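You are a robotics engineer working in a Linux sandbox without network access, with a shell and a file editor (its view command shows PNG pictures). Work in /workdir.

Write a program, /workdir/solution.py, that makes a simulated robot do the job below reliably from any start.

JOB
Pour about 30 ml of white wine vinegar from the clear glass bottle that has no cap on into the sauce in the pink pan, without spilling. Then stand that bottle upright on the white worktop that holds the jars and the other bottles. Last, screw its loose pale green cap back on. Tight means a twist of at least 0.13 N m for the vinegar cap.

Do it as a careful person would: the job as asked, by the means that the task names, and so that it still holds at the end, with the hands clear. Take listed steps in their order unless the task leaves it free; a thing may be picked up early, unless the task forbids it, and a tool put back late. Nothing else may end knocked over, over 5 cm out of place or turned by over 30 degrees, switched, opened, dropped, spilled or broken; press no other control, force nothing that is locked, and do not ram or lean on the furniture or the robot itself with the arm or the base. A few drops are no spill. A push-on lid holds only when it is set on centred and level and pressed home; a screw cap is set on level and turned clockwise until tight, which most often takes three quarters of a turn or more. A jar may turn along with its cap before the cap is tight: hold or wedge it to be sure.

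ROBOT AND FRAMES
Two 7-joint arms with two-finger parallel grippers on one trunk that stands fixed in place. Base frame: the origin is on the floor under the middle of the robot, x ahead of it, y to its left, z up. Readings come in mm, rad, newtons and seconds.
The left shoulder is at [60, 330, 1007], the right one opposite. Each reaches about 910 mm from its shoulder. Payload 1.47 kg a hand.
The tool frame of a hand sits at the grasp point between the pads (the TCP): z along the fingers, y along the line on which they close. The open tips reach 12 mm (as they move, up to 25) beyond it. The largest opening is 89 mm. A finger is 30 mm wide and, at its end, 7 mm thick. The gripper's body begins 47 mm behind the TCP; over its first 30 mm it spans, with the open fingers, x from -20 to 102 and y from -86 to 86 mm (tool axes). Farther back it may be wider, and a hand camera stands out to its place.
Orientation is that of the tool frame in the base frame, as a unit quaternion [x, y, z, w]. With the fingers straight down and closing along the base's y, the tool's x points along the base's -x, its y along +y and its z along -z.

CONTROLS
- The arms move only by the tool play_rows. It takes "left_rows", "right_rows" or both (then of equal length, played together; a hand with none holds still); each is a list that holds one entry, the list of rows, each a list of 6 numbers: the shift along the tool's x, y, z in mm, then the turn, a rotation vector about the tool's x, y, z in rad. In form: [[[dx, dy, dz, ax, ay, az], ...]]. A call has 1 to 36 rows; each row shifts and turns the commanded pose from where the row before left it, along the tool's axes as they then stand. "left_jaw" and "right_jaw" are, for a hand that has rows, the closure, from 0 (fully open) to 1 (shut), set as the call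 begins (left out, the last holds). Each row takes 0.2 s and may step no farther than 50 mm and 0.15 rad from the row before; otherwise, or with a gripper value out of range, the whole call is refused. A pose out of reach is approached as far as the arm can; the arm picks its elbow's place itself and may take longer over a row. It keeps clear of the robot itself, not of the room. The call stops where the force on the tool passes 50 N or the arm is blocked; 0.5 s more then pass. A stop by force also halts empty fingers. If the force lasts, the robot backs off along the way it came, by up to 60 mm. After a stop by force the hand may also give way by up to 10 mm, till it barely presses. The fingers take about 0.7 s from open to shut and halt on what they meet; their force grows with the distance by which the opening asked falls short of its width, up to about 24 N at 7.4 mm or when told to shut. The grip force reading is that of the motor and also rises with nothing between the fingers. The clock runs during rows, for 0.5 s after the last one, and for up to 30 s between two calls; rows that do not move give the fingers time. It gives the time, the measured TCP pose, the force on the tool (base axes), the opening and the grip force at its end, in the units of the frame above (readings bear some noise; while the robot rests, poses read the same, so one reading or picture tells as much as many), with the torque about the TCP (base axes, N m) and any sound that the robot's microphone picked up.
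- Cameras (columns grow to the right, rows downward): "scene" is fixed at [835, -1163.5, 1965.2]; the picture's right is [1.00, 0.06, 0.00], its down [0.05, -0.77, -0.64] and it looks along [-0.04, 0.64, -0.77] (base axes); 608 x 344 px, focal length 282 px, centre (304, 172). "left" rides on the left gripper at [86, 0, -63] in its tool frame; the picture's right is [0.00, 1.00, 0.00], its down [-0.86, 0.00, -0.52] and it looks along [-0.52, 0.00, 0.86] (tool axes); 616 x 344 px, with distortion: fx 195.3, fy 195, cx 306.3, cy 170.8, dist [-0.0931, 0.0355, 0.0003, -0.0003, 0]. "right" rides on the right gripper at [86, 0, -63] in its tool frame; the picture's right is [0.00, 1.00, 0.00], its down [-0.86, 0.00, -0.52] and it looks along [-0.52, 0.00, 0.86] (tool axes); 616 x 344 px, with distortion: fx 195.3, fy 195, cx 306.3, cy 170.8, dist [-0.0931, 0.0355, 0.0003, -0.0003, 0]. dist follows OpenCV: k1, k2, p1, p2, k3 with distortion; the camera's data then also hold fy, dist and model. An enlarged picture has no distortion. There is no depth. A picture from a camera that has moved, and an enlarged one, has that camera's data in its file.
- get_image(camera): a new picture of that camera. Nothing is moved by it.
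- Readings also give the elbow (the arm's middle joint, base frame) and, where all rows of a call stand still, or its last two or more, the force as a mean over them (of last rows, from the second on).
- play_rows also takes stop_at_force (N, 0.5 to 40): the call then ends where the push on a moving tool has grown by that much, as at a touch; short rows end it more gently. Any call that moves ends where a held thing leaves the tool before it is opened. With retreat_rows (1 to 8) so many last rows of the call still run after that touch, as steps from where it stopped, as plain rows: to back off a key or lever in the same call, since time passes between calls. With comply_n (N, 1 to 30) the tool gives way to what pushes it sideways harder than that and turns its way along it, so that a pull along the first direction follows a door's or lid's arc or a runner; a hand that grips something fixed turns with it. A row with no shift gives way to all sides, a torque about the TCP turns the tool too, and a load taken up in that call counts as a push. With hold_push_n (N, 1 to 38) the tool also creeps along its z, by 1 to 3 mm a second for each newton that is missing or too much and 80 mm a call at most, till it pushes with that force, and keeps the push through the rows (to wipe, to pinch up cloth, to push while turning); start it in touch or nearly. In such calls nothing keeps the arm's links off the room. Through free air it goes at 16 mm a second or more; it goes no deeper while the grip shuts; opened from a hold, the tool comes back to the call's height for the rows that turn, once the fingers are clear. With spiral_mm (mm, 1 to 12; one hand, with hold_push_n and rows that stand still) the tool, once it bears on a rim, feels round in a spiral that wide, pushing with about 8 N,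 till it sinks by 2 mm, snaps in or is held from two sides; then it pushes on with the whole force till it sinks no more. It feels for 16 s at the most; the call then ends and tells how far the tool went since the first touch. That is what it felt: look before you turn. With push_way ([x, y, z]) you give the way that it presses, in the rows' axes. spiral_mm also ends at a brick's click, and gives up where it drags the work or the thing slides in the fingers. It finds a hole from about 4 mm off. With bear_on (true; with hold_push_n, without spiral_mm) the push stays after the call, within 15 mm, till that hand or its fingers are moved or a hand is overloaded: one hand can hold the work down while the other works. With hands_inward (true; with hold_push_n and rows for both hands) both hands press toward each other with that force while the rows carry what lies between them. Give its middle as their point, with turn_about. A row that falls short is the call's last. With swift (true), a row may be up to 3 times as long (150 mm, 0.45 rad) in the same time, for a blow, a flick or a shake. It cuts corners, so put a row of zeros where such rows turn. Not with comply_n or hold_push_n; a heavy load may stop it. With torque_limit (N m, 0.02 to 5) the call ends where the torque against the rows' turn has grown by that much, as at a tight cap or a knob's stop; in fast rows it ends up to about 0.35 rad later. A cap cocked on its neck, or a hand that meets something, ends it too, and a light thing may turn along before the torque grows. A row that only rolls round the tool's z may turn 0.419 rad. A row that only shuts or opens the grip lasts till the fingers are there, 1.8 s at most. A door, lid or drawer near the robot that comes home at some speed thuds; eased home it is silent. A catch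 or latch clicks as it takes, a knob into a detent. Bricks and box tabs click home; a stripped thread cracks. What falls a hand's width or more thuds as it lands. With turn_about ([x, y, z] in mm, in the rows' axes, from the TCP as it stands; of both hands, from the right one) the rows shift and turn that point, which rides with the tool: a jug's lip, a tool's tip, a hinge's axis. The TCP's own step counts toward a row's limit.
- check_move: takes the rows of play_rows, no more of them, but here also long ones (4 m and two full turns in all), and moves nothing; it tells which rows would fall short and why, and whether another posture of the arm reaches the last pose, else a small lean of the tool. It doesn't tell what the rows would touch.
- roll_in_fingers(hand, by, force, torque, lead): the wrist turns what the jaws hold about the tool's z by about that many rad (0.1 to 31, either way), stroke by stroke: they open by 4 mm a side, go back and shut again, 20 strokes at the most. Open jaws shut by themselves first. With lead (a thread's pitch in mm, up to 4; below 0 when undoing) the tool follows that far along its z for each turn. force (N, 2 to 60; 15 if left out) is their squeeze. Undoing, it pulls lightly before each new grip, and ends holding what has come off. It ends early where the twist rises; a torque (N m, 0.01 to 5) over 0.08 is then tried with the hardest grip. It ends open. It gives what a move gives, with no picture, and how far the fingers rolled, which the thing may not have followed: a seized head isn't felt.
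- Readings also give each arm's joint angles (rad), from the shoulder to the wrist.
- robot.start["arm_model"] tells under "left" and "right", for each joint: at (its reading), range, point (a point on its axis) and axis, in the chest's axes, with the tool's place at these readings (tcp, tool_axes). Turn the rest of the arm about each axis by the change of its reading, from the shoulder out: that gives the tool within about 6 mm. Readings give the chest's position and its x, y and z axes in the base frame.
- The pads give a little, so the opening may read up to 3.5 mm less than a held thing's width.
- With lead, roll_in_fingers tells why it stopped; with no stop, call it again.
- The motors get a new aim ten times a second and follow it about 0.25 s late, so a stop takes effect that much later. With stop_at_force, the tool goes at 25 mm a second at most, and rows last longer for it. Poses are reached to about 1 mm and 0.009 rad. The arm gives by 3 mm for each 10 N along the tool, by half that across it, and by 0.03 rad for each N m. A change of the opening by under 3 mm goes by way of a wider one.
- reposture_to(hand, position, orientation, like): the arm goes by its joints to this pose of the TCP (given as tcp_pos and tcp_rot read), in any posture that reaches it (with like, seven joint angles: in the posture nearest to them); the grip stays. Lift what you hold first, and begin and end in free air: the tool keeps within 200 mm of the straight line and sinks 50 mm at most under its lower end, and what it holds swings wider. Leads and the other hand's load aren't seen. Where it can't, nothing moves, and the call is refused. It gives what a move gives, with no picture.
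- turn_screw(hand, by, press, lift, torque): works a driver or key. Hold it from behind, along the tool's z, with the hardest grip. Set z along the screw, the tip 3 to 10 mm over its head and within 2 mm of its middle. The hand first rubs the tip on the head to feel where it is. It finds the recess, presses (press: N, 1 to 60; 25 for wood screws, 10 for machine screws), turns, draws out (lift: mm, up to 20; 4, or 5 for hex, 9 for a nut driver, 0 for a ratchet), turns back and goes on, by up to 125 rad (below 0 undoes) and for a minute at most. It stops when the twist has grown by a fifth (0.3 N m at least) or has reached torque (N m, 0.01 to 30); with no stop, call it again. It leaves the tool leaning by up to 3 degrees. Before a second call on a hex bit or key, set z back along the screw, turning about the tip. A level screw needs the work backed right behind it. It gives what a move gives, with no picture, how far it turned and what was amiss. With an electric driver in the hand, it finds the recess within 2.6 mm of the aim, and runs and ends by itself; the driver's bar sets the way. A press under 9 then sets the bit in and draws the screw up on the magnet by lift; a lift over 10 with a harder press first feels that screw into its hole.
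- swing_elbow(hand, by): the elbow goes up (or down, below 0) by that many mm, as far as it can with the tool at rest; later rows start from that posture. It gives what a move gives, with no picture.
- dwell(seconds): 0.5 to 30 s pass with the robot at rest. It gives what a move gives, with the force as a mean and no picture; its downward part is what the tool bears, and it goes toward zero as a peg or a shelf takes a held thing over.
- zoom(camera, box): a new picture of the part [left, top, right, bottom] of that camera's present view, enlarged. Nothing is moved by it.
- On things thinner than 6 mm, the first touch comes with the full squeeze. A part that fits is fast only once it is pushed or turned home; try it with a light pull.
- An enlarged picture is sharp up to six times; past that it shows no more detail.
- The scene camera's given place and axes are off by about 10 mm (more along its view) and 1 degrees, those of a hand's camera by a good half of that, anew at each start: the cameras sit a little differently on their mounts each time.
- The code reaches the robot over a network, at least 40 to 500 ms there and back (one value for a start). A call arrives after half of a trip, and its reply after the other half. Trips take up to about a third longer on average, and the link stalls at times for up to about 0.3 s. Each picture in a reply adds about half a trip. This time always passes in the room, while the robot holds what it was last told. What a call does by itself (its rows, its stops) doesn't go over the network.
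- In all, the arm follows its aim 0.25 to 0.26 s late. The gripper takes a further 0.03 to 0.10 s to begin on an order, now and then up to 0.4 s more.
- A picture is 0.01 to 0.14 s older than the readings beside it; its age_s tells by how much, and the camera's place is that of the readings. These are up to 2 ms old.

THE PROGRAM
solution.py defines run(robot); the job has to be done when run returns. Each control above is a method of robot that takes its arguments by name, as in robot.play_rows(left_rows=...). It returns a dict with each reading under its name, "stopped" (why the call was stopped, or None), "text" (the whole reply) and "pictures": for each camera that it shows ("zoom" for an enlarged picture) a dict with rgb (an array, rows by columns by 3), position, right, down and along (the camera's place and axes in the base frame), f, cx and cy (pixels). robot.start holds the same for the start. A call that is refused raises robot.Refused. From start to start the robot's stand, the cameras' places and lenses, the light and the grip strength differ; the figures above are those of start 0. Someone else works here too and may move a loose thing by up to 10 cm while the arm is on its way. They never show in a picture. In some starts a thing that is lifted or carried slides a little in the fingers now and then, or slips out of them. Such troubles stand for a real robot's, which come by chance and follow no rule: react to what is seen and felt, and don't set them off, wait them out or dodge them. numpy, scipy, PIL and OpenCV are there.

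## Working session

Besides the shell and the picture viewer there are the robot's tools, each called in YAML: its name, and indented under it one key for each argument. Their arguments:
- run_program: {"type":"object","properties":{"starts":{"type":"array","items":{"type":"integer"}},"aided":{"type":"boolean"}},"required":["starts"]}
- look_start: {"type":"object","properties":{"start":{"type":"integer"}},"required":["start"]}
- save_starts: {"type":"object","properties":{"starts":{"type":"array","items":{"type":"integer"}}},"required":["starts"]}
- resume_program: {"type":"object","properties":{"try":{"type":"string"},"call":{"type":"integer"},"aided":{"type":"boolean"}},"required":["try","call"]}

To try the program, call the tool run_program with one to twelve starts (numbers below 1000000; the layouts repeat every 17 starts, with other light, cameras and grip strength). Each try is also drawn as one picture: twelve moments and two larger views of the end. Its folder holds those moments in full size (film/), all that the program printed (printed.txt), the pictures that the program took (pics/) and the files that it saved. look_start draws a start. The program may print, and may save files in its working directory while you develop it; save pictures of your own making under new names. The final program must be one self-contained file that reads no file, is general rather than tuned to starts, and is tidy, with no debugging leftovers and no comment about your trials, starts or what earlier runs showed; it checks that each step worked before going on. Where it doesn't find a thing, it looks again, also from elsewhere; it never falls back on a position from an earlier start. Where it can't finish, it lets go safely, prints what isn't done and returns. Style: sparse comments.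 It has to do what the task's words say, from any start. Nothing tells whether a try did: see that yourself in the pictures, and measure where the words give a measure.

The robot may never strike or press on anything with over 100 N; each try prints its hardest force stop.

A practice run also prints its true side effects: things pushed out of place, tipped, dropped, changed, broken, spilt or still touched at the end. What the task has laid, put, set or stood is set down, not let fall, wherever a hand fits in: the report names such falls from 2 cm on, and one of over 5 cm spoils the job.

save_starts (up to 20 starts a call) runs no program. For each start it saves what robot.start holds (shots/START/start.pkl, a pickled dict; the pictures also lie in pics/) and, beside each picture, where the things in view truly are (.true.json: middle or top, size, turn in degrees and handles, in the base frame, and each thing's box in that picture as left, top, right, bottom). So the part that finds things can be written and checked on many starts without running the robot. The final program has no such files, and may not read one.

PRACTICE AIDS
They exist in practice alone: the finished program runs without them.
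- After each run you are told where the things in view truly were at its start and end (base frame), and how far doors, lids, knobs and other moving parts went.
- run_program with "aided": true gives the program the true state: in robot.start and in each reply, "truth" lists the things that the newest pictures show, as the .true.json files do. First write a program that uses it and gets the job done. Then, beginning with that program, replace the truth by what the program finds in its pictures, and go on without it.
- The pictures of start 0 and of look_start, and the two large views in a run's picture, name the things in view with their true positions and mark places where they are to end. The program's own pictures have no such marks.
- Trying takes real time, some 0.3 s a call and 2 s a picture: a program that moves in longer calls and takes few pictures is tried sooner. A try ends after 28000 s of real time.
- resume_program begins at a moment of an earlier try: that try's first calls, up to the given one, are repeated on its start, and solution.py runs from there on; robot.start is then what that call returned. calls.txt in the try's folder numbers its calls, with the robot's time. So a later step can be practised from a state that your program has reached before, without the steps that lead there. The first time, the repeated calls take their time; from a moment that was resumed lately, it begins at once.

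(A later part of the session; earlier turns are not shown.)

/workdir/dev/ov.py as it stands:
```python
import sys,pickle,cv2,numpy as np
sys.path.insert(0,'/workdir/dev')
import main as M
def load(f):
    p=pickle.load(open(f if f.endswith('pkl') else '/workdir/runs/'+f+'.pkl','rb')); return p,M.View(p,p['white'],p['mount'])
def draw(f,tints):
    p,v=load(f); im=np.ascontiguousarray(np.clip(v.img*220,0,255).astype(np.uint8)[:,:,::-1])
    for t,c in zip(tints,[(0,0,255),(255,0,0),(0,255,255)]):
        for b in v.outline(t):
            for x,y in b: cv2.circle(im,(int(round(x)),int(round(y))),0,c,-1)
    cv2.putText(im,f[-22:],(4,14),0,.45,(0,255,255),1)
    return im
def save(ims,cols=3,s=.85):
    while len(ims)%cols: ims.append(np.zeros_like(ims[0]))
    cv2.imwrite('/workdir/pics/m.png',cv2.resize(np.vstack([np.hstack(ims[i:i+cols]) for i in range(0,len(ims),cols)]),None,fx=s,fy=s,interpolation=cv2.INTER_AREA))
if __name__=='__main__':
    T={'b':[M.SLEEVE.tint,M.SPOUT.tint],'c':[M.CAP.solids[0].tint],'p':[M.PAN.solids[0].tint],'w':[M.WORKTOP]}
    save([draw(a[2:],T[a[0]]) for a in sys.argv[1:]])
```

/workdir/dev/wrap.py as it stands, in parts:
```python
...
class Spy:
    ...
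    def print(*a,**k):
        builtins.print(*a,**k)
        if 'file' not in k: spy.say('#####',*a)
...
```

run_program:
  starts: [4,10,12,14,17,23,25,34]
  aided: true

```text
start 4: the program ran to its end; ended at 233 s after 103 calls; force stops 0; side effects: none; picture: runs/012_start4/film.png
truly, at the start (base frame, mm): vinegar bottle middle [392.0, 172.0, 998.0], turned -59.0 degrees; saute pan middle [567.0, 317.0, 950.0], turned -139.0 degrees; second worktop top [788.0, -433.0, 910.0], turned -90.0 degrees; garlic powder lid middle [630.0, -155.0, 1002.0], turned -102.0 degrees; vinegar cap middle [530.0, -50.0, 918.0], turned -90.0 degrees; ground ginger lid middle [660.0, -75.0, 1016.0], turned -82.0 degrees; teaspoon measure middle [534.0, -209.0, 913.0], turned -78.0 degrees; measuring spoon middle [481.0, 389.0, 918.0], turned -55.0 degrees; garlic powder jar middle [630.0, -155.0, 958.0], turned -102.0 degrees; ground ginger jar middle [660.0, -75.0, 965.0], turned -82.0 degrees; rear right burner knob middle [371.0, 195.0, 838.0], turned to 0.0 degrees (shut 0.0, open 160.0); garlic bulb middle [630.0, -255.0, 936.0], turned -90.0 degrees; maple syrup cap middle [775.0, -100.0, 1088.0], turned -80.0 degrees; front right burner knob middle [371.0, 90.0, 838.0], turned to 0.0 degrees (shut 0.0, open 160.0); tablespoon measure middle [520.0, -348.0, 914.0], turned -85.0 degrees; chilli paste middle [635.0, 246.0, 925.0]
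truly, at the end (base frame, mm): vinegar bottle middle [582.0, -79.0, 993.0], turned -100.0 degrees; saute pan middle [567.0, 317.0, 950.0], turned -139.0 degrees; second worktop top [788.0, -433.0, 910.0], turned -90.0 degrees; vinegar cap middle [582.0, -79.0, 1071.0], turned -104.0 degrees; teaspoon measure middle [534.0, -209.0, 913.0], turned -78.0 degrees; garlic powder jar middle [630.0, -155.0, 958.0], turned -102.0 degrees; garlic powder lid middle [630.0, -155.0, 1002.0], turned -102.0 degrees; ground ginger jar middle [660.0, -75.0, 965.0], turned -82.0 degrees; ground ginger lid middle [660.0, -75.0, 1016.0], turned -82.0 degrees; garlic bulb middle [630.0, -255.0, 936.0], turned -90.0 degrees; front right burner knob middle [371.0, 90.0, 838.0], turned to 0.0 degrees (shut 0.0, open 160.0); tablespoon measure middle [520.0, -348.0, 914.0], turned -85.0 degrees; maple syrup bottle middle [775.0, -100.0, 1001.0], turned -80.0 degrees; maple syrup cap middle [775.0, -100.0, 1088.0], turned -80.0 degrees; second top drawer middle [726.0, -218.0, 788.0], slid to 0.0 (shut 0.0, open 475.0); rear right burner knob middle [371.0, 195.0, 838.0], turned to 0.0 degrees (shut 0.0, open 160.0)
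truly, parts that move: rear right burner knob turns from 0 (shut) to 160 (open) degrees: 0 at the start, 0 to 0 on the way, 0 at the end; front right burner knob turns from 0 (shut) to 160 (open) degrees: 0 at the start, 0 to 0 on the way, 0 at the end; oven knob turns from 0 (shut) to 240 (open) degrees: 0 at the start, 0 to 0 on the way, 0 at the end; second top drawer slides from 0 (shut) to 475 (open) mm: 0 at the start, 0 to 0 on the way, 0 at the end
Poured about 30 ml.
Done.

start 10: the program ran to its end; ended at 202 s after 105 calls; force stops 0; side effects: none; picture: runs/012_start10/film.png
truly, at the start (base frame, mm): vinegar bottle middle [392.0, 172.0, 998.0], turned -59.0 degrees; saute pan middle [567.0, 317.0, 950.0], turned -139.0 degrees; second worktop top [788.0, -433.0, 910.0], turned -90.0 degrees; vinegar cap middle [530.0, -50.0, 918.0], turned -90.0 degrees; garlic powder lid middle [630.0, -155.0, 1002.0], turned -102.0 degrees; ground ginger lid middle [660.0, -75.0, 1016.0], turned -82.0 degrees; teaspoon measure middle [534.0, -209.0, 913.0], turned -78.0 degrees; garlic powder jar middle [630.0, -155.0, 958.0], turned -102.0 degrees; ground ginger jar middle [660.0, -75.0, 965.0], turned -82.0 degrees; measuring spoon middle [481.0, 389.0, 918.0], turned -55.0 degrees; front right burner knob middle [371.0, 90.0, 838.0], turned to 0.0 degrees (shut 0.0, open 160.0); rear right burner knob middle [371.0, 195.0, 838.0], turned to 0.0 degrees (shut 0.0, open 160.0); garlic bulb middle [630.0, -255.0, 936.0], turned -90.0 degrees; maple syrup cap middle [775.0, -100.0, 1088.0], turned -80.0 degrees; tablespoon measure middle [520.0, -348.0, 914.0], turned -85.0 degrees; maple syrup bottle middle [775.0, -100.0, 1001.0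], turned -80.0 degrees
truly, at the end (base frame, mm): vinegar bottle middle [579.0, -63.0, 993.0], turned -100.0 degrees; saute pan middle [567.0, 317.0, 950.0], turned -139.0 degrees; second worktop top [788.0, -433.0, 910.0], turned -90.0 degrees; vinegar cap middle [579.0, -63.0, 1071.0], turned -121.0 degrees; teaspoon measure middle [534.0, -209.0, 913.0], turned -78.0 degrees; garlic powder jar middle [630.0, -155.0, 958.0], turned -102.0 degrees; garlic powder lid middle [630.0, -155.0, 1002.0], turned -102.0 degrees; ground ginger jar middle [660.0, -75.0, 965.0], turned -82.0 degrees; ground ginger lid middle [660.0, -75.0, 1016.0], turned -82.0 degrees; garlic bulb middle [630.0, -255.0, 936.0], turned -90.0 degrees; front right burner knob middle [371.0, 90.0, 838.0], turned to 0.0 degrees (shut 0.0, open 160.0); maple syrup bottle middle [775.0, -100.0, 1001.0], turned -80.0 degrees; tablespoon measure middle [520.0, -348.0, 914.0], turned -85.0 degrees; maple syrup cap middle [775.0, -100.0, 1088.0], turned -80.0 degrees; rear right burner knob middle [371.0, 195.0, 838.0], turned to 0.0 degrees (shut 0.0, open 160.0); second top drawer middle [726.0, -218.0, 788.0], slid to 0.0 (shut 0.0, open 475.0)
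truly, parts that move: front right burner knob turns from 0 (shut) to 160 (open) degrees: 0 at the start, 0 to 0 on the way, 0 at the end; rear right burner knob turns from 0 (shut) to 160 (open) degrees: 0 at the start, 0 to 0 on the way, 0 at the end; oven knob turns from 0 (shut) to 240 (open) degrees: 0 at the start, 0 to 0 on the way, 0 at the end; second top drawer slides from 0 (shut) to 475 (open) mm: 0 at the start, 0 to 0 on the way, 0 at the end
Poured about 28 ml.
Done.

start 12: the program ran to its end; ended at 239 s after 100 calls; force stops 0; side effects: none; picture: runs/012_start12/film.png
truly, at the start (base frame, mm): vinegar bottle middle [442.0, 122.0, 998.0], turned -59.0 degrees; saute pan middle [617.0, 267.0, 950.0], turned -139.0 degrees; second worktop top [838.0, -483.0, 910.0], turned -90.0 degrees; vinegar cap middle [580.0, -100.0, 918.0], turned -90.0 degrees; garlic powder lid middle [680.0, -205.0, 1002.0], turned -102.0 degrees; teaspoon measure middle [584.0, -259.0, 913.0], turned -78.0 degrees; ground ginger lid middle [710.0, -125.0, 1016.0], turned -82.0 degrees; garlic powder jar middle [680.0, -205.0, 958.0], turned -102.0 degrees; front right burner knob middle [421.0, 40.0, 838.0], turned to 0.0 degrees (shut 0.0, open 160.0); measuring spoon middle [531.0, 339.0, 918.0], turned -55.0 degrees; ground ginger jar middle [710.0, -125.0, 965.0], turned -82.0 degrees
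truly, at the end (base frame, mm): vinegar bottle middle [556.0, -161.0, 993.0], turned -101.0 degrees; saute pan middle [617.0, 267.0, 950.0], turned -139.0 degrees; second worktop top [838.0, -483.0, 910.0], turned -90.0 degrees; vinegar cap middle [556.0, -161.0, 1071.0], turned -98.0 degrees; teaspoon measure middle [584.0, -259.0, 913.0], turned -78.0 degrees; garlic powder jar middle [680.0, -205.0, 958.0], turned -102.0 degrees; garlic powder lid middle [680.0, -205.0, 1002.0], turned -102.0 degrees; ground ginger jar middle [710.0, -125.0, 965.0], turned -82.0 degrees; front right burner knob middle [421.0, 40.0, 838.0], turned to 0.0 degrees (shut 0.0, open 160.0); ground ginger lid middle [710.0, -125.0, 1016.0], turned -82.0 degrees; garlic bulb middle [680.0, -305.0, 936.0], turned -90.0 degrees; tablespoon measure middle [570.0, -398.0, 914.0], turned -85.0 degrees; rear right burner knob middle [421.0, 145.0, 838.0], turned to 0.0 degrees (shut 0.0, open 160.0); maple syrup bottle middle [825.0, -150.0, 1001.0], turned -80.0 degrees; second top drawer middle [776.0, -268.0, 788.0], slid to 0.0 (shut 0.0, open 475.0); maple syrup cap middle [825.0, -150.0, 1088.0], turned -80.0 degrees
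truly, parts that move: front right burner knob turns from 0 (shut) to 160 (open) degrees: 0 at the start, 0 to 0 on the way, 0 at the end; rear right burner knob turns from 0 (shut) to 160 (open) degrees: 0 at the start, 0 to 0 on the way, 0 at the end; oven knob turns from 0 (shut) to 240 (open) degrees: 0 at the start, 0 to 0 on the way, 0 at the end; second top drawer slides from 0 (shut) to 475 (open) mm: 0 at the start, 0 to 0 on the way, 0 at the end
Poured about 28 ml.
Done.

start 14: the program ran to its end; ended at 200 s after 102 calls; force stops 0; side effects: none; picture: runs/012_start14/film.png
truly, at the start (base frame, mm): vinegar bottle middle [442.0, 122.0, 998.0], turned -59.0 degrees; saute pan middle [617.0, 267.0, 950.0], turned -139.0 degrees; second worktop top [838.0, -483.0, 910.0], turned -90.0 degrees; measuring spoon middle [531.0, 339.0, 918.0], turned -55.0 degrees; rear right burner knob middle [421.0, 145.0, 838.0], turned to 0.0 degrees (shut 0.0, open 160.0); vinegar cap middle [580.0, -100.0, 918.0], turned -90.0 degrees
truly, at the end (base frame, mm): vinegar bottle middle [604.0, -161.0, 993.0], turned -101.0 degrees; saute pan middle [617.0, 267.0, 950.0], turned -139.0 degrees; second worktop top [838.0, -483.0, 910.0], turned -90.0 degrees; vinegar cap middle [604.0, -161.0, 1071.0], turned -88.0 degrees; teaspoon measure middle [584.0, -259.0, 913.0], turned -78.0 degrees; garlic powder lid middle [680.0, -205.0, 1002.0], turned -102.0 degrees; garlic powder jar middle [680.0, -205.0, 958.0], turned -102.0 degrees; ground ginger jar middle [710.0, -125.0, 965.0], turned -82.0 degrees; ground ginger lid middle [710.0, -125.0, 1016.0], turned -82.0 degrees; garlic bulb middle [680.0, -305.0, 936.0], turned -90.0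 degrees; tablespoon measure middle [570.0, -398.0, 914.0], turned -85.0 degrees; front right burner knob middle [421.0, 40.0, 838.0], turned to 0.0 degrees (shut 0.0, open 160.0); maple syrup bottle middle [825.0, -150.0, 1001.0], turned -80.0 degrees; maple syrup cap middle [825.0, -150.0, 1088.0], turned -80.0 degrees; second top drawer middle [776.0, -268.0, 788.0], slid to 0.0 (shut 0.0, open 475.0); measuring jug middle [790.0, -370.0, 982.0], turned -110.0 degrees
truly, parts that move: rear right burner knob turns from 0 (shut) to 160 (open) degrees: 0 at the start, 0 to 0 on the way, 0 at the end; front right burner knob turns from 0 (shut) to 160 (open) degrees: 0 at the start, 0 to 0 on the way, 0 at the end; oven knob turns from 0 (shut) to 240 (open) degrees: 0 at the start, 0 to 0 on the way, 0 at the end; second top drawer slides from 0 (shut) to 475 (open) mm: 0 at the start, 0 to 0 on the way, 0 at the end
Poured about 30 ml.
Done.

start 17: the program ran to its end; ended at 233 s after 119 calls; force stops 1, the hardest at 50 N; side effects: none; picture: runs/012_start17/film.png
truly, at the start (base frame, mm): vinegar bottle middle [442.0, 172.0, 998.0], turned -59.0 degrees; saute pan middle [617.0, 318.0, 950.0], turned -139.0 degrees; second worktop top [838.0, -433.0, 910.0], turned -90.0 degrees; vinegar cap middle [580.0, -50.0, 918.0], turned -90.0 degrees
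truly, at the end (base frame, mm): vinegar bottle middle [603.0, -115.0, 993.0], turned -101.0 degrees; saute pan middle [617.0, 318.0, 950.0], turned -139.0 degrees; second worktop top [838.0, -433.0, 910.0], turned -90.0 degrees; vinegar cap middle [603.0, -115.0, 1071.0], turned -118.0 degrees; teaspoon measure middle [584.0, -209.0, 913.0], turned -78.0 degrees; garlic powder lid middle [680.0, -155.0, 1002.0], turned -102.0 degrees; garlic powder jar middle [680.0, -155.0, 958.0], turned -102.0 degrees; ground ginger jar middle [710.0, -75.0, 965.0], turned -82.0 degrees; ground ginger lid middle [710.0, -75.0, 1016.0], turned -82.0 degrees; garlic bulb middle [680.0, -255.0, 936.0], turned -90.0 degrees; tablespoon measure middle [570.0, -348.0, 914.0], turned -85.0 degrees; front right burner knob middle [421.0, 90.0, 838.0], turned to 0.0 degrees (shut 0.0, open 160.0); maple syrup bottle middle [825.0, -100.0, 1001.0], turned -80.0 degrees; maple syrup cap middle [825.0, -100.0, 1088.0], turned -80.0 degrees; measuring jug middle [790.0, -320.0, 982.0], turned -110.0 degrees; second top drawer middle [776.0, -218.0, 788.0], slid to 0.0 (shut 0.0, open 475.0)
truly, parts that move: rear right burner knob turns from 0 (shut) to 160 (open) degrees: 0 at the start, 0 to 0 on the way, 0 at the end; front right burner knob turns from 0 (shut) to 160 (open) degrees: 0 at the start, 0 to 0 on the way, 0 at the end; oven knob turns from 0 (shut) to 240 (open) degrees: 0 at the start, 0 to 0 on the way, 0 at the end; second top drawer slides from 0 (shut) to 475 (open) mm: 0 at the start, 0 to 0 on the way, 0 at the end
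Setback: the bottle has slipped
Poured about 28 ml.
Done.

start 23: the program ran to its end; ended at 239 s after 102 calls; force stops 0; side effects: none; picture: runs/012_start23/film.png
truly, at the start (base frame, mm): vinegar bottle middle [442.0, 172.0, 998.0], turned -59.0 degrees; saute pan middle [617.0, 318.0, 950.0], turned -139.0 degrees; second worktop top [838.0, -433.0, 910.0], turned -90.0 degrees; measuring spoon middle [531.0, 389.0, 918.0], turned -55.0 degrees; rear right burner knob middle [421.0, 195.0, 838.0], turned to 0.0 degrees (shut 0.0, open 160.0); vinegar cap middle [580.0, -50.0, 918.0], turned -90.0 degrees; front right burner knob middle [421.0, 90.0, 838.0], turned to 0.0 degrees (shut 0.0, open 160.0); garlic powder lid middle [680.0, -155.0, 1002.0], turned -102.0 degrees; teaspoon measure middle [584.0, -209.0, 913.0], turned -78.0 degrees; ground ginger lid middle [710.0, -75.0, 1016.0], turned -82.0 degrees
truly, at the end (base frame, mm): vinegar bottle middle [602.0, -115.0, 993.0], turned -100.0 degrees; saute pan middle [617.0, 318.0, 950.0], turned -139.0 degrees; second worktop top [838.0, -433.0, 910.0], turned -90.0 degrees; vinegar cap middle [602.0, -115.0, 1071.0], turned -94.0 degrees; teaspoon measure middle [584.0, -209.0, 913.0], turned -78.0 degrees; garlic powder lid middle [680.0, -155.0, 1002.0], turned -102.0 degrees; garlic powder jar middle [680.0, -155.0, 958.0], turned -102.0 degrees; ground ginger jar middle [710.0, -75.0, 965.0], turned -82.0 degrees; ground ginger lid middle [710.0, -75.0, 1016.0], turned -82.0 degrees; garlic bulb middle [680.0, -255.0, 936.0], turned -90.0 degrees; tablespoon measure middle [570.0, -348.0, 914.0], turned -85.0 degrees; front right burner knob middle [421.0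, 90.0, 838.0], turned to 0.0 degrees (shut 0.0, open 160.0); maple syrup bottle middle [825.0, -100.0, 1001.0], turned -80.0 degrees; maple syrup cap middle [825.0, -100.0, 1088.0], turned -80.0 degrees; measuring jug middle [790.0, -320.0, 982.0], turned -110.0 degrees; second top drawer middle [776.0, -218.0, 788.0], slid to 0.0 (shut 0.0, open 475.0)
truly, parts that move: rear right burner knob turns from 0 (shut) to 160 (open) degrees: 0 at the start, 0 to 0 on the way, 0 at the end; front right burner knob turns from 0 (shut) to 160 (open) degrees: 0 at the start, 0 to 0 on the way, 0 at the end; oven knob turns from 0 (shut) to 240 (open) degrees: 0 at the start, 0 to 0 on the way, 0 at the end; second top drawer slides from 0 (shut) to 475 (open) mm: 0 at the start, 0 to 0 on the way, 0 at the end
Poured about 31 ml.
Done.

start 25: the program ran to its end; ended at 230 s after 105 calls; force stops 0; side effects: none; picture: runs/012_start25/film.png
truly, at the start (base frame, mm): vinegar bottle middle [442.0, 122.0, 998.0], turned -59.0 degrees; saute pan middle [617.0, 267.0, 950.0], turned -139.0 degrees; second worktop top [838.0, -483.0, 910.0], turned -90.0 degrees; vinegar cap middle [580.0, -100.0, 918.0], turned -90.0 degrees
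truly, at the end (base frame, mm): vinegar bottle middle [568.0, -82.0, 993.0], turned -100.0 degrees; saute pan middle [617.0, 267.0, 950.0], turned -139.0 degrees; second worktop top [838.0, -483.0, 910.0], turned -90.0 degrees; vinegar cap middle [568.0, -82.0, 1071.0], turned -110.0 degrees; front right burner knob middle [421.0, 40.0, 838.0], turned to 0.0 degrees (shut 0.0, open 160.0); teaspoon measure middle [584.0, -259.0, 913.0], turned -78.0 degrees; garlic powder jar middle [680.0, -205.0, 958.0], turned -102.0 degrees; garlic powder lid middle [680.0, -205.0, 1002.0], turned -102.0 degrees; ground ginger jar middle [710.0, -125.0, 965.0], turned -82.0 degrees; ground ginger lid middle [710.0, -125.0, 1016.0], turned -82.0 degrees; rear right burner knob middle [421.0, 145.0, 838.0], turned to 0.0 degrees (shut 0.0, open 160.0); garlic bulb middle [680.0, -305.0, 936.0], turned -90.0 degrees; tablespoon measure middle [570.0, -398.0, 914.0], turned -85.0 degrees; maple syrup bottle middle [825.0, -150.0, 1001.0], turned -80.0 degrees; chilli paste middle [685.0, 196.0, 925.0]; maple syrup cap middle [825.0, -150.0, 1088.0], turned -80.0 degrees
truly, parts that move: rear right burner knob turns from 0 (shut) to 160 (open) degrees: 0 at the start, 0 to 0 on the way, 0 at the end; front right burner knob turns from 0 (shut) to 160 (open) degrees: 0 at the start, 0 to 0 on the way, 0 at the end; oven knob turns from 0 (shut) to 240 (open) degrees: 0 at the start, 0 to 0 on the way, 0 at the end; second top drawer slides from 0 (shut) to 475 (open) mm: 0 at the start, 0 to 0 on the way, 0 at the end
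Poured about 29 ml.
Done.

start 34: the program ran to its end; ended at 208 s after 108 calls; force stops 0; side effects: none; picture: runs/012_start34/film.png
truly, at the start (base frame, mm): vinegar bottle middle [442.0, 172.0, 998.0], turned -59.0 degrees; saute pan middle [617.0, 317.0, 950.0], turned -139.0 degrees; second worktop top [838.0, -433.0, 910.0], turned -90.0 degrees; vinegar cap middle [580.0, -50.0, 918.0], turned -90.0 degrees; front right burner knob middle [421.0, 90.0, 838.0], turned to 0.0 degrees (shut 0.0, open 160.0); garlic powder lid middle [680.0, -155.0, 1002.0], turned -102.0 degrees
truly, at the end (base frame, mm): vinegar bottle middle [565.0, -39.0, 993.0], turned -100.0 degrees; saute pan middle [617.0, 317.0, 950.0], turned -139.0 degrees; second worktop top [838.0, -433.0, 910.0], turned -90.0 degrees; vinegar cap middle [565.0, -39.0, 1071.0], turned -86.0 degrees; front right burner knob middle [421.0, 90.0, 838.0], turned to 0.0 degrees (shut 0.0, open 160.0); teaspoon measure middle [584.0, -209.0, 913.0], turned -78.0 degrees; garlic powder jar middle [680.0, -155.0, 958.0], turned -102.0 degrees; garlic powder lid middle [680.0, -155.0, 1002.0], turned -102.0 degrees; ground ginger jar middle [710.0, -75.0, 965.0], turned -82.0 degrees; ground ginger lid middle [710.0, -75.0, 1016.0], turned -82.0 degrees; rear right burner knob middle [421.0, 195.0, 838.0], turned to 0.0 degrees (shut 0.0, open 160.0); garlic bulb middle [680.0, -255.0, 936.0], turned -90.0 degrees; tablespoon measure middle [570.0, -348.0, 914.0], turned -85.0 degrees; maple syrup bottle middle [825.0, -100.0, 1001.0], turned -80.0 degrees; chilli paste middle [685.0, 246.0, 925.0]; maple syrup cap middle [825.0, -100.0, 1088.0], turned -80.0 degrees
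truly, parts that move: front right burner knob turns from 0 (shut) to 160 (open) degrees: 0 at the start, 0 to 0 on the way, 0 at the end; rear right burner knob turns from 0 (shut) to 160 (open) degrees: 0 at the start, 0 to 0 on the way, 0 at the end; oven knob turns from 0 (shut) to 240 (open) degrees: 0 at the start, 0 to 0 on the way, 0 at the end; second top drawer slides from 0 (shut) to 475 (open) mm: 0 at the start, 0 to 0 on the way, 0 at the end
Poured about 31 ml.
Done.
```

```bash
cd /workdir; grep -n -B12 -A28 "#####.*Setback" runs/012_start17/log.txt | cut -c1-260; grep -h "force on the tool pass\|blocked\|out of reach\|passed" runs/012_*/log.txt | cut -c1-260
```

```text
29-      open vinegar bottle [440.9 169.6 912.8] sup 0.86 tool [-71.9  -0.5  91.2] err [-1.1 -2.4 -2.2] tilt 0 1.7s
30-21 45.6 lift_bottle>grip_bottle>move l [406.5 134.1 980.8]  88.7 0.0 [ 2.3  0.5 -1.2  2.4 -1.   1.5  2.4]  
31-22 pic 11 lift_bottle>grip_bottle>track>inspect>view
32-      open vinegar bottle [441.6 170.5 913.6] sup 0.90 tool [-66.9  -0.4  51. ] err [-0.4 -1.5 -1.4] tilt 0 1.0s
33-23 48.1 lift_bottle>grip_bottle>move l [440.5 169.9 982.2]  88.7 0.1 [ 2.2  0.4 -1.2  2.4 -1.2  1.4  2.5]  
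34-24 48.8 lift_bottle>grip_bottle>move>move l [441.6 170.8 981.1]  88.7 0.0 [ 2.2  0.4 -1.2  2.4 -1.2  1.4  2.5]  
35-25 pic 12 lift_bottle>grip_bottle>track>inspect>view
36-      open vinegar bottle [444.2 173.3 913.7] sup 0.71 tool [-67.3   0.2   3.9] err [ 2.2  1.3 -1.3] tilt 0 1.3s
37-26 51.9 lift_bottle>grip_bottle>set_jaw l [441.6 170.7 981.1]  50.9 27.8 [ 2.2  0.4 -1.2  2.4 -1.2  1.4  2.5]  
38-27 54.1 lift_bottle>move l [ 442.2  170.3 1106.5]  50.9 28.0 [ 2.8  0.4 -1.9  2.4 -1.2  1.4  2.2]  
39-28 pic 13 lift_bottle>check_bottle>bottle_sits_well>inspect>view
40-      open vinegar bottle [ 446.6  172.9 1005.4] sup 0.75 tool [-101.1    1.2    5.6] err [ 1.9 -0.7  1.4] tilt 1 2.0s
41:##### Setback: the bottle has slipped
42-29 56.9 raise_right_hand>move r [ 430.3 -250.6 1179.7]  88.4 0.1 [ 0.5 -0.3 -0.3  1.7 -0.1  1.7 -2.9]  
43-30 pic 14 lift_bottle>bottle_sits_well>inspect>view
44-      open vinegar bottle [ 446.8  173.  1004.9] sup 0.77 tool [-101.3    1.2    5.9] err [ 2.2 -0.6  1.9] tilt 1 1.1s
45-31 63.6 lift_bottle>release_bottle>touch_down l [ 442.3  170.3 1018. ]  50.9 27.6 [ 2.4  0.4 -1.4  2.4 -1.2  1.4  2.4]  ['stopped in row 24 (left hand): the force on the tool changed by as much as was asked; the commanded pose now l']
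46-32 64.8 lift_bottle>release_bottle>set_jaw l [ 442.2  170.3 1018. ]  88.3 0.2 [ 2.4  0.4 -1.4  2.4 -1.2  1.4  2.4]  
47-33 66.6 lift_bottle>release_bottle>back_off>move l [ 376.9  106.1 1019.2]  88.3 0.0 [ 2.5  0.5 -1.3  2.3 -1.   1.5  2.3]  
48-34 pic 15 lift_bottle>grip_bottle>inspect>view
49-      open vinegar bottle [441.9 171.6 915.1] sup 0.84 tool [-103.8    0.4   92.6] err [-2.1 -3.4  0.1] tilt 0 0.9s
50-35 68.8 lift_bottle>grip_bottle>move l [375.5 104.3 982.7]  88.3 0.0 [ 2.4  0.6 -1.2  2.3 -0.9  1.5  2.4]  
51-36 pic 16 lift_bottle>grip_bottle>track>inspect>view
52-      open vinegar bottle [442.5 171.5 913.2] sup 0.87 tool [-69.4   0.9  95. ] err [-1.5 -3.5 -1.8] tilt 0 1.2s
53-37 71.3 lift_bottle>grip_bottle>move l [408.7 135.7 982.1]  88.3 0.0 [ 2.3  0.5 -1.2  2.4 -1.   1.4  2.4]  
54-38 pic 17 lift_bottle>grip_bottle>track>inspect>view
55-      open vinegar bottle [444.  173.3 913.6] sup 0.89 tool [-68.7  -1.5  51.3] err [ 0.  -1.7 -1.4] tilt 0 1.0s
56-39 73.7 lift_bottle>grip_bottle>move l [443.3 172.  979.9]  88.3 0.1 [ 2.3  0.5 -1.3  2.4 -1.1  1.3  2.4]  
57-40 74.5 lift_bottle>grip_bottle>move>move l [444.2 172.6 981.9]  88.3 0.1 [ 2.3  0.5 -1.3  2.4 -1.1  1.3  2.4]  
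58-41 pic 18 lift_bottle>grip_bottle>track>inspect>view
59-      open vinegar bottle [446.6 175.7 913.9] sup 0.69 tool [-68.   -0.5   4.1] err [ 2.6  0.7 -1.1] tilt 0 1.1s
60-42 77.3 lift_bottle>grip_bottle>set_jaw l [444.1 172.9 982. ]  50.9 28.0 [ 2.3  0.5 -1.3  2.4 -1.1  1.3  2.4]  
61-43 79.5 lift_bottle>move l [ 443.5  173.5 1105. ]  50.9 27.3 [ 2.8  0.5 -1.9  2.4 -1.2  1.4  2.2]  
62-44 pic 19 lift_bottle>check_bottle>bottle_sits_well>inspect>view
63-      open vinegar bottle [ 446.9  175.8 1038.1] sup 0.54 tool [-66.9   0.8   4.1] err [1.9 0.8 0.1] tilt 0 1.5s
64-45 84.0 pour>move l [ 662.3  266.6 1113.3] tilt 0.00 50.9 27.6 [ 2.4 -0.2 -2.   2.1 -2.   1.2  2.2]  
65-46 86.2 pour>check_pan>go_and_look>move r [ 490.6  -59.2 1190. ] tilt 0.08 88.4 0.0 [ 0.6 -0.  -0.2  1.5  0.4  1.5 -2.8]  
66-47 pic 20 pour>check_pan>inspect>view
67-      pan [673.5 250.2 986.7] sup 0.59 tool [-182.9  189.7  317.9] err [-11.5   5.2   0.7] tilt 0 0.1s
68-48 pic 21 pour>check_bottle>bottle_sits_well>inspect>view
69-      open vinegar bottle [ 660.   264.5 1037.7] sup 0.78 tool [-75.6   0.7  -2.9] err [ 2.   0.4 -0.3] tilt 1 1.4s
109 190.1 screw_cap>seat_cap>touch_down r [ 602.7 -113.6 1092.5]  35.2 28.1 [ 0.8  0.5 -0.6  1.1  0.3  1.6 -1.3]  ['stopped in row 7 (left hand): the force on the tool passed its limit at 50 N (the readings are from after the ']
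```

```bash
cd /workdir; cat > dev/t5.py <<'EOF'
import sys,glob; sys.path.insert(0,'/workdir/dev')
from ov import *
ims=[]
for d in sorted(glob.glob('/workdir/runs/'+sys.argv[1]+'_start*')):
    try: a=np.load(d+'/room.npy')
    except Exception: continue
    n=round(len(a)**.5); room=a[:,3].reshape(n,n)[::-1,::-1]
    im=cv2.applyColorMap(np.clip(room*4,0,255).astype(np.uint8),cv2.COLORMAP_TURBO); im[room==0]=0
    im=cv2.resize(im,(380,380),interpolation=cv2.INTER_NEAREST); cv2.circle(im,(190,190),17,(255,255,255),1); cv2.putText(im,d[-8:],(4,14),0,.5,(0,255,255),1); ims.append(im)
save(ims,4,1)
EOF
rm -f pics/m.png; python3 dev/t5.py 012
```

```text
(no output)
```

View /workdir/pics/m.png

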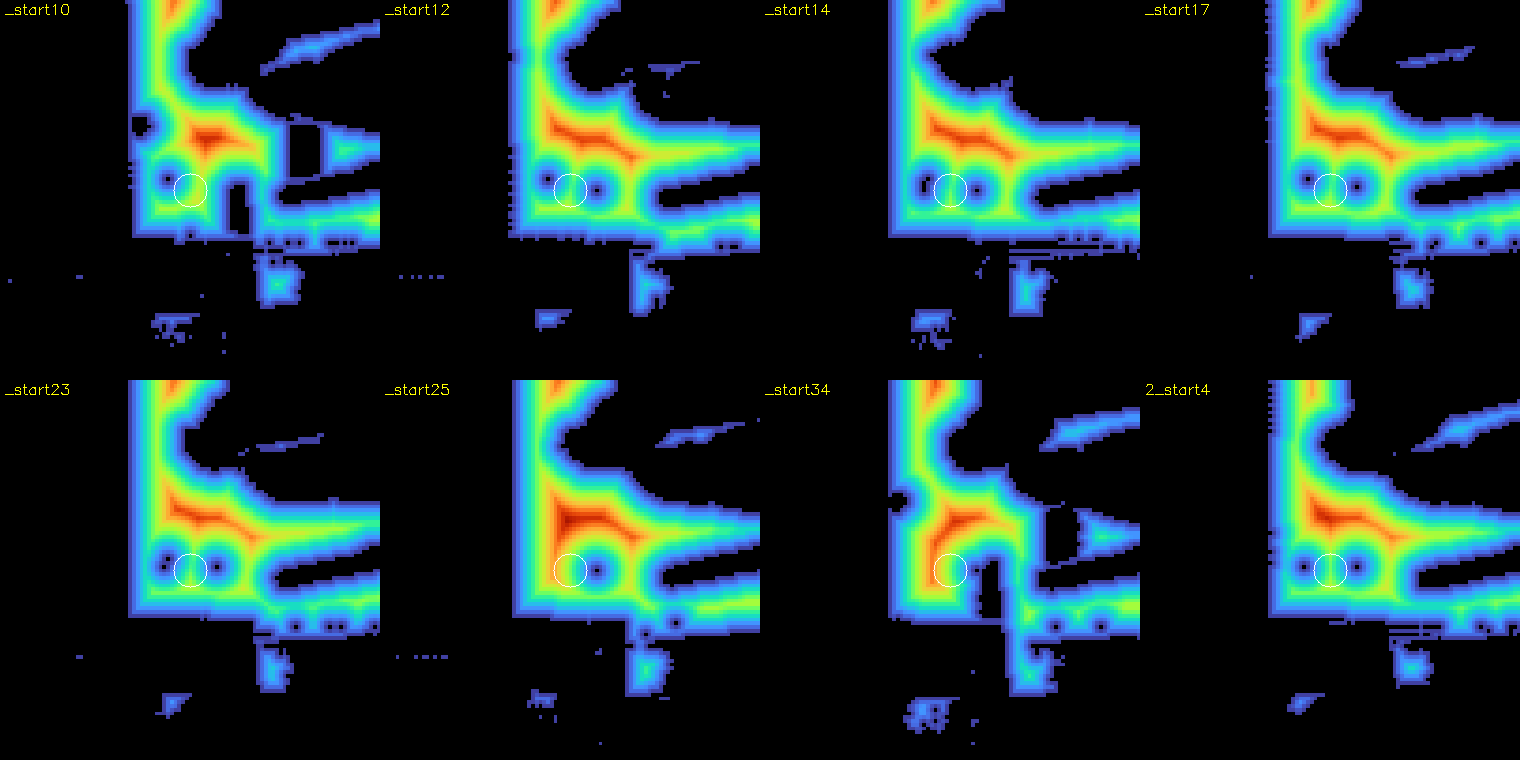

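```bash
cd /workdir; sed -n '/take_cap>check_cap/,$p' runs/012_start17/log.txt | cut -c1-250; python3 - <<'EOF'
import pickle,glob
for d in sorted(glob.glob('runs/012_start*')):
    o=[]
    for f in sorted(glob.glob(d+'/p??.pkl'))[-6:]:
        p=pickle.load(open(f,'rb')); o.append(p['reading']['left_force'])
    print(d,o)
EOF
```

```text
88 pic 36 take_cap>check_cap>inspect>view
      pale green cap [ 577.2  -53.5 1105.4] sup 0.78 tool [ 3.7 -0.6 23. ] err [-4.8 -0.5  4.4] tilt 0 0.8s
89 pic 37 lift_bottle>bottle_sits_well>inspect>view
      open vinegar bottle [ 665.   269.7 1044.2] sup 0.75 tool [-75.4   0.5  -7.3] err [1.1 0.6 0.2] tilt 2 1.0s
90 158.2 stand_bottle>move r [ 596.5 -305.3 1124.8]  35.2 27.8 [ 0.6  0.3 -0.7  1.3  0.2  1.6 -1.6]  
91 pic 38 stand_bottle>check_cap>inspect>view
      pale green cap [ 597.1 -304.2 1101.6] sup 0.66 tool [ 1.2  0.5 23.2] err [1.1 2.8 3.6] tilt 0 0.4s
92 162.1 stand_bottle>move l [ 569.2   15.3 1125.6]  50.5 27.3 [ 2.8 -0.3 -1.8  2.1 -2.   1.5  2.1]  
93 pic 39 stand_bottle>check_bottle>bottle_sits_well>inspect>view
      open vinegar bottle [ 557.    11.6 1050.5] sup 0.74 tool [-75.1   0.5 -12.7] err [ 1.1 -0.5  0.5] tilt 2 1.0s
94 166.6 stand_bottle>reposture l [ 610.4 -114.3 1115.8]  50.5 26.8 [ 1.7  0.6 -1.   1.7 -1.5  0.7  2.2]  
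95 pic 40 stand_bottle>check_bottle>bottle_sits_well>inspect>view
      open vinegar bottle [ 598.5 -115.9 1040.5] sup 0.71 tool [-75.3   0.3 -12.3] err [ 1.1 -0.7  0.5] tilt 2 1.3s
96 170.8 stand_bottle>move l [ 614.8 -113.5 1010.2]  50.5 27.2 [ 1.6  0.8 -1.   1.7 -1.6  0.7  2.4]  
97 pic 41 stand_bottle>check_bottle>bottle_sits_well>inspect>view
      open vinegar bottle [ 602.4 -114.8  935.2] sup 0.72 tool [-75.    0.4 -12.4] err [ 1.5 -0.   0.2] tilt 2 1.2s
98 175.2 stand_bottle>touch_down l [ 614.3 -114.2  986.1]  50.5 27.4 [ 1.6  0.8 -0.9  1.7 -1.6  0.7  2.5]  ['stopped in row 12 (left hand): the force on the tool changed by as much as was asked; the commanded pose now l']
99 176.1 stand_bottle>set_jaw l [ 613.6 -115.   986.2]  67.0 0.1 [ 1.6  0.8 -0.9  1.7 -1.6  0.7  2.5]  
100 pic 42 stand_bottle>track>inspect>view
      open vinegar bottle [ 607.5 -115.1  910.5] sup 0.63 tool [-75.7  -0.2  -5.9] err [ 4.5 -0.1  0.5] tilt 0 1.0s
101 178.2 stand_bottle>move l [ 606.5 -114.4  979.9]  67.0 0.0 [ 1.6  0.8 -0.9  1.7 -1.6  0.7  2.5]  
102 179.9 stand_bottle>set_jaw l [ 606.7 -114.3  980.1]  50.8 27.6 [ 1.6  0.8 -0.9  1.7 -1.6  0.7  2.5]  
103 pic 43 stand_bottle>check_bottle>bottle_sits_well>inspect>view
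      open vinegar bottle [ 606.2 -114.6  909.6] sup 0.64 tool [-70.5   0.4  -0.3] err [ 3.5  0.2 -0.4] tilt 0 1.4s
104 183.5 screw_cap>seat_cap>move r [ 606.4 -150.9 1116.5]  35.2 28.4 [ 0.7  0.5 -0.6  1.1  0.3  1.7 -1.3]  
105 pic 44 screw_cap>seat_cap>inspect>view
      open vinegar bottle [ 602.1 -114.4  912.6] sup 0.58 tool [ 36.2  -6.1 203.9] err [-0.9  0.6  2.6] tilt 0 1.3s
106 186.3 screw_cap>seat_cap>move r [ 601.  -113.6 1116.6]  35.2 28.3 [ 0.7  0.5 -0.6  1.   0.3  1.7 -1.3]  
107 pic 45 screw_cap>seat_cap>check_cap>inspect>view
      pale green cap [ 599.6 -115.1 1090.8] sup 0.87 tool [-1.5 -1.3 25.8] err [-1.4 -0.1  0.8] tilt 0 0.8s
108 188.1 screw_cap>seat_cap>move r [ 602.4 -112.4 1108.5]  35.2 27.9 [ 0.7  0.5 -0.6  1.   0.3  1.7 -1.3]  
109 190.1 screw_cap>seat_cap>touch_down r [ 602.7 -113.6 1092.5]  35.2 28.1 [ 0.8  0.5 -0.6  1.1  0.3  1.6 -1.3]  ['stopped in row 7 (left hand): the force on the tool passed its limit at 50 N (the readings are from after the ']
110 191.0 screw_cap>seat_cap>set_jaw r [ 602.5 -113.5 1094.1]  44.3 0.1 [ 0.8  0.5 -0.6  1.1  0.3  1.6 -1.3]  
111 191.8 screw_cap>move r [ 601.9 -114.8 1094.9]  44.3 0.0 [ 0.8  0.5 -0.6  1.1  0.3  1.6 -1.3]  
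112 219.0 screw_cap r [ 603.3 -115.2 1092.3]  52.5 0.1 [ 0.7  0.5 -0.5  1.1  0.2  1.6 -0.2]  ['fingers rolled: 4.695', 'strokes: 4', 'stopped: the twist at the wrist rose to the torque asked for']
113 220.3 screw_cap>move r [ 603.  -115.1 1124.5]  52.5 0.1 [ 0.6  0.5 -0.4  0.9  0.2  1.8 -0.2]  
114 pic 46 screw_cap>inspect>view
      pale green cap [ 602.8 -114.3 1064.3] sup 1.13 tool [ 0.6 -0.7 60.2] err [-0.2  0.7  1.3] tilt 0 1.0s
115 222.6 raise_right_hand>set_jaw r [ 602.8 -114.9 1124.5]  88.7 0.0 [ 0.6  0.5 -0.4  0.9  0.2  1.8 -0.2]  
116 226.0 raise_right_hand>go_and_look>move r [ 603.1 -114.3 1124.2]  88.7 0.2 [ 0.5  0.5 -0.2  0.9  0.1  1.7 -1.4]  
117 229.6 raise_right_hand>move r [ 427.9 -249.9 1181.5]  88.7 0.1 [ 0.5 -0.3 -0.3  1.7 -0.1  1.7 -2.9]  
118 230.8 release_bottle>set_jaw l [ 606.9 -114.2  980.5]  88.7 0.1 [ 1.6  0.8 -0.9  1.7 -1.6  0.7  2.5]  
119 232.5 release_bottle>back_off>move l [ 506.9 -122.5  980.2]  88.7 0.0 [ 1.9  0.7 -0.9  1.9 -1.5  0.9  2.5]  
##### Done.
dose [np.float64(77.8348198457399), np.float64(77.8348198457399), np.float64(91.4189394530063), np.float64(92.60883413319382)] [310.9 303.8 287.5 274.2]
runs/012_start10 [[0.4, 0.0, -2.8], [0.1, -0.9, 0.4], [0.2, 1.2, -0.1], [0.8, -0.8, 0.0], [0.7, 0.2, 0.0], [0.4, 0.9, -0.2]]
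runs/012_start12 [[0.3, 0.0, -2.6], [0.0, -0.8, -0.2], [1.1, 0.7, 0.5], [0.6, -0.7, 0.4], [-0.1, -0.2, 0.4], [-0.5, -0.8, -0.4]]
runs/012_start14 [[-0.6, -0.7, -2.1], [0.0, 0.5, 0.5], [-0.4, -0.7, 0.6], [-0.2, 0.1, -0.2], [-0.8, -0.5, -1.5], [0.0, 0.2, -1.0]]
runs/012_start17 [[-0.2, 0.0, -2.8], [0.3, -0.1, -0.6], [-0.5, -0.4, -1.0], [0.5, -0.4, 0.2], [-0.2, 0.0, -0.3], [-0.1, 0.2, 0.6]]
runs/012_start23 [[0.0, -0.1, -3.6], [0.9, 0.0, -1.0], [0.2, -0.2, 0.2], [0.2, -0.4, -0.2], [0.3, -0.5, -0.9], [-1.5, -1.6, 0.3]]
runs/012_start25 [[-0.9, 0.3, -2.6], [0.6, 0.4, -0.4], [0.5, -1.0, 0.7], [0.1, -0.5, 0.0], [-0.4, 0.5, 0.0], [0.2, 1.4, -0.5]]
runs/012_start34 [[-0.6, 1.0, -2.7], [0.2, 0.0, -0.7], [0.4, 0.5, 0.2], [-0.1, 0.2, -0.8], [0.0, -0.3, -0.3], [-0.8, -0.3, -0.4]]
runs/012_start4 [[-0.4, 0.1, -2.7], [-0.6, -0.5, -0.5], [-0.6, 0.2, 0.2], [-0.9, 0.1, 0.4], [0.1, -0.4, 0.6], [0.0, 0.4, -0.7]]
```

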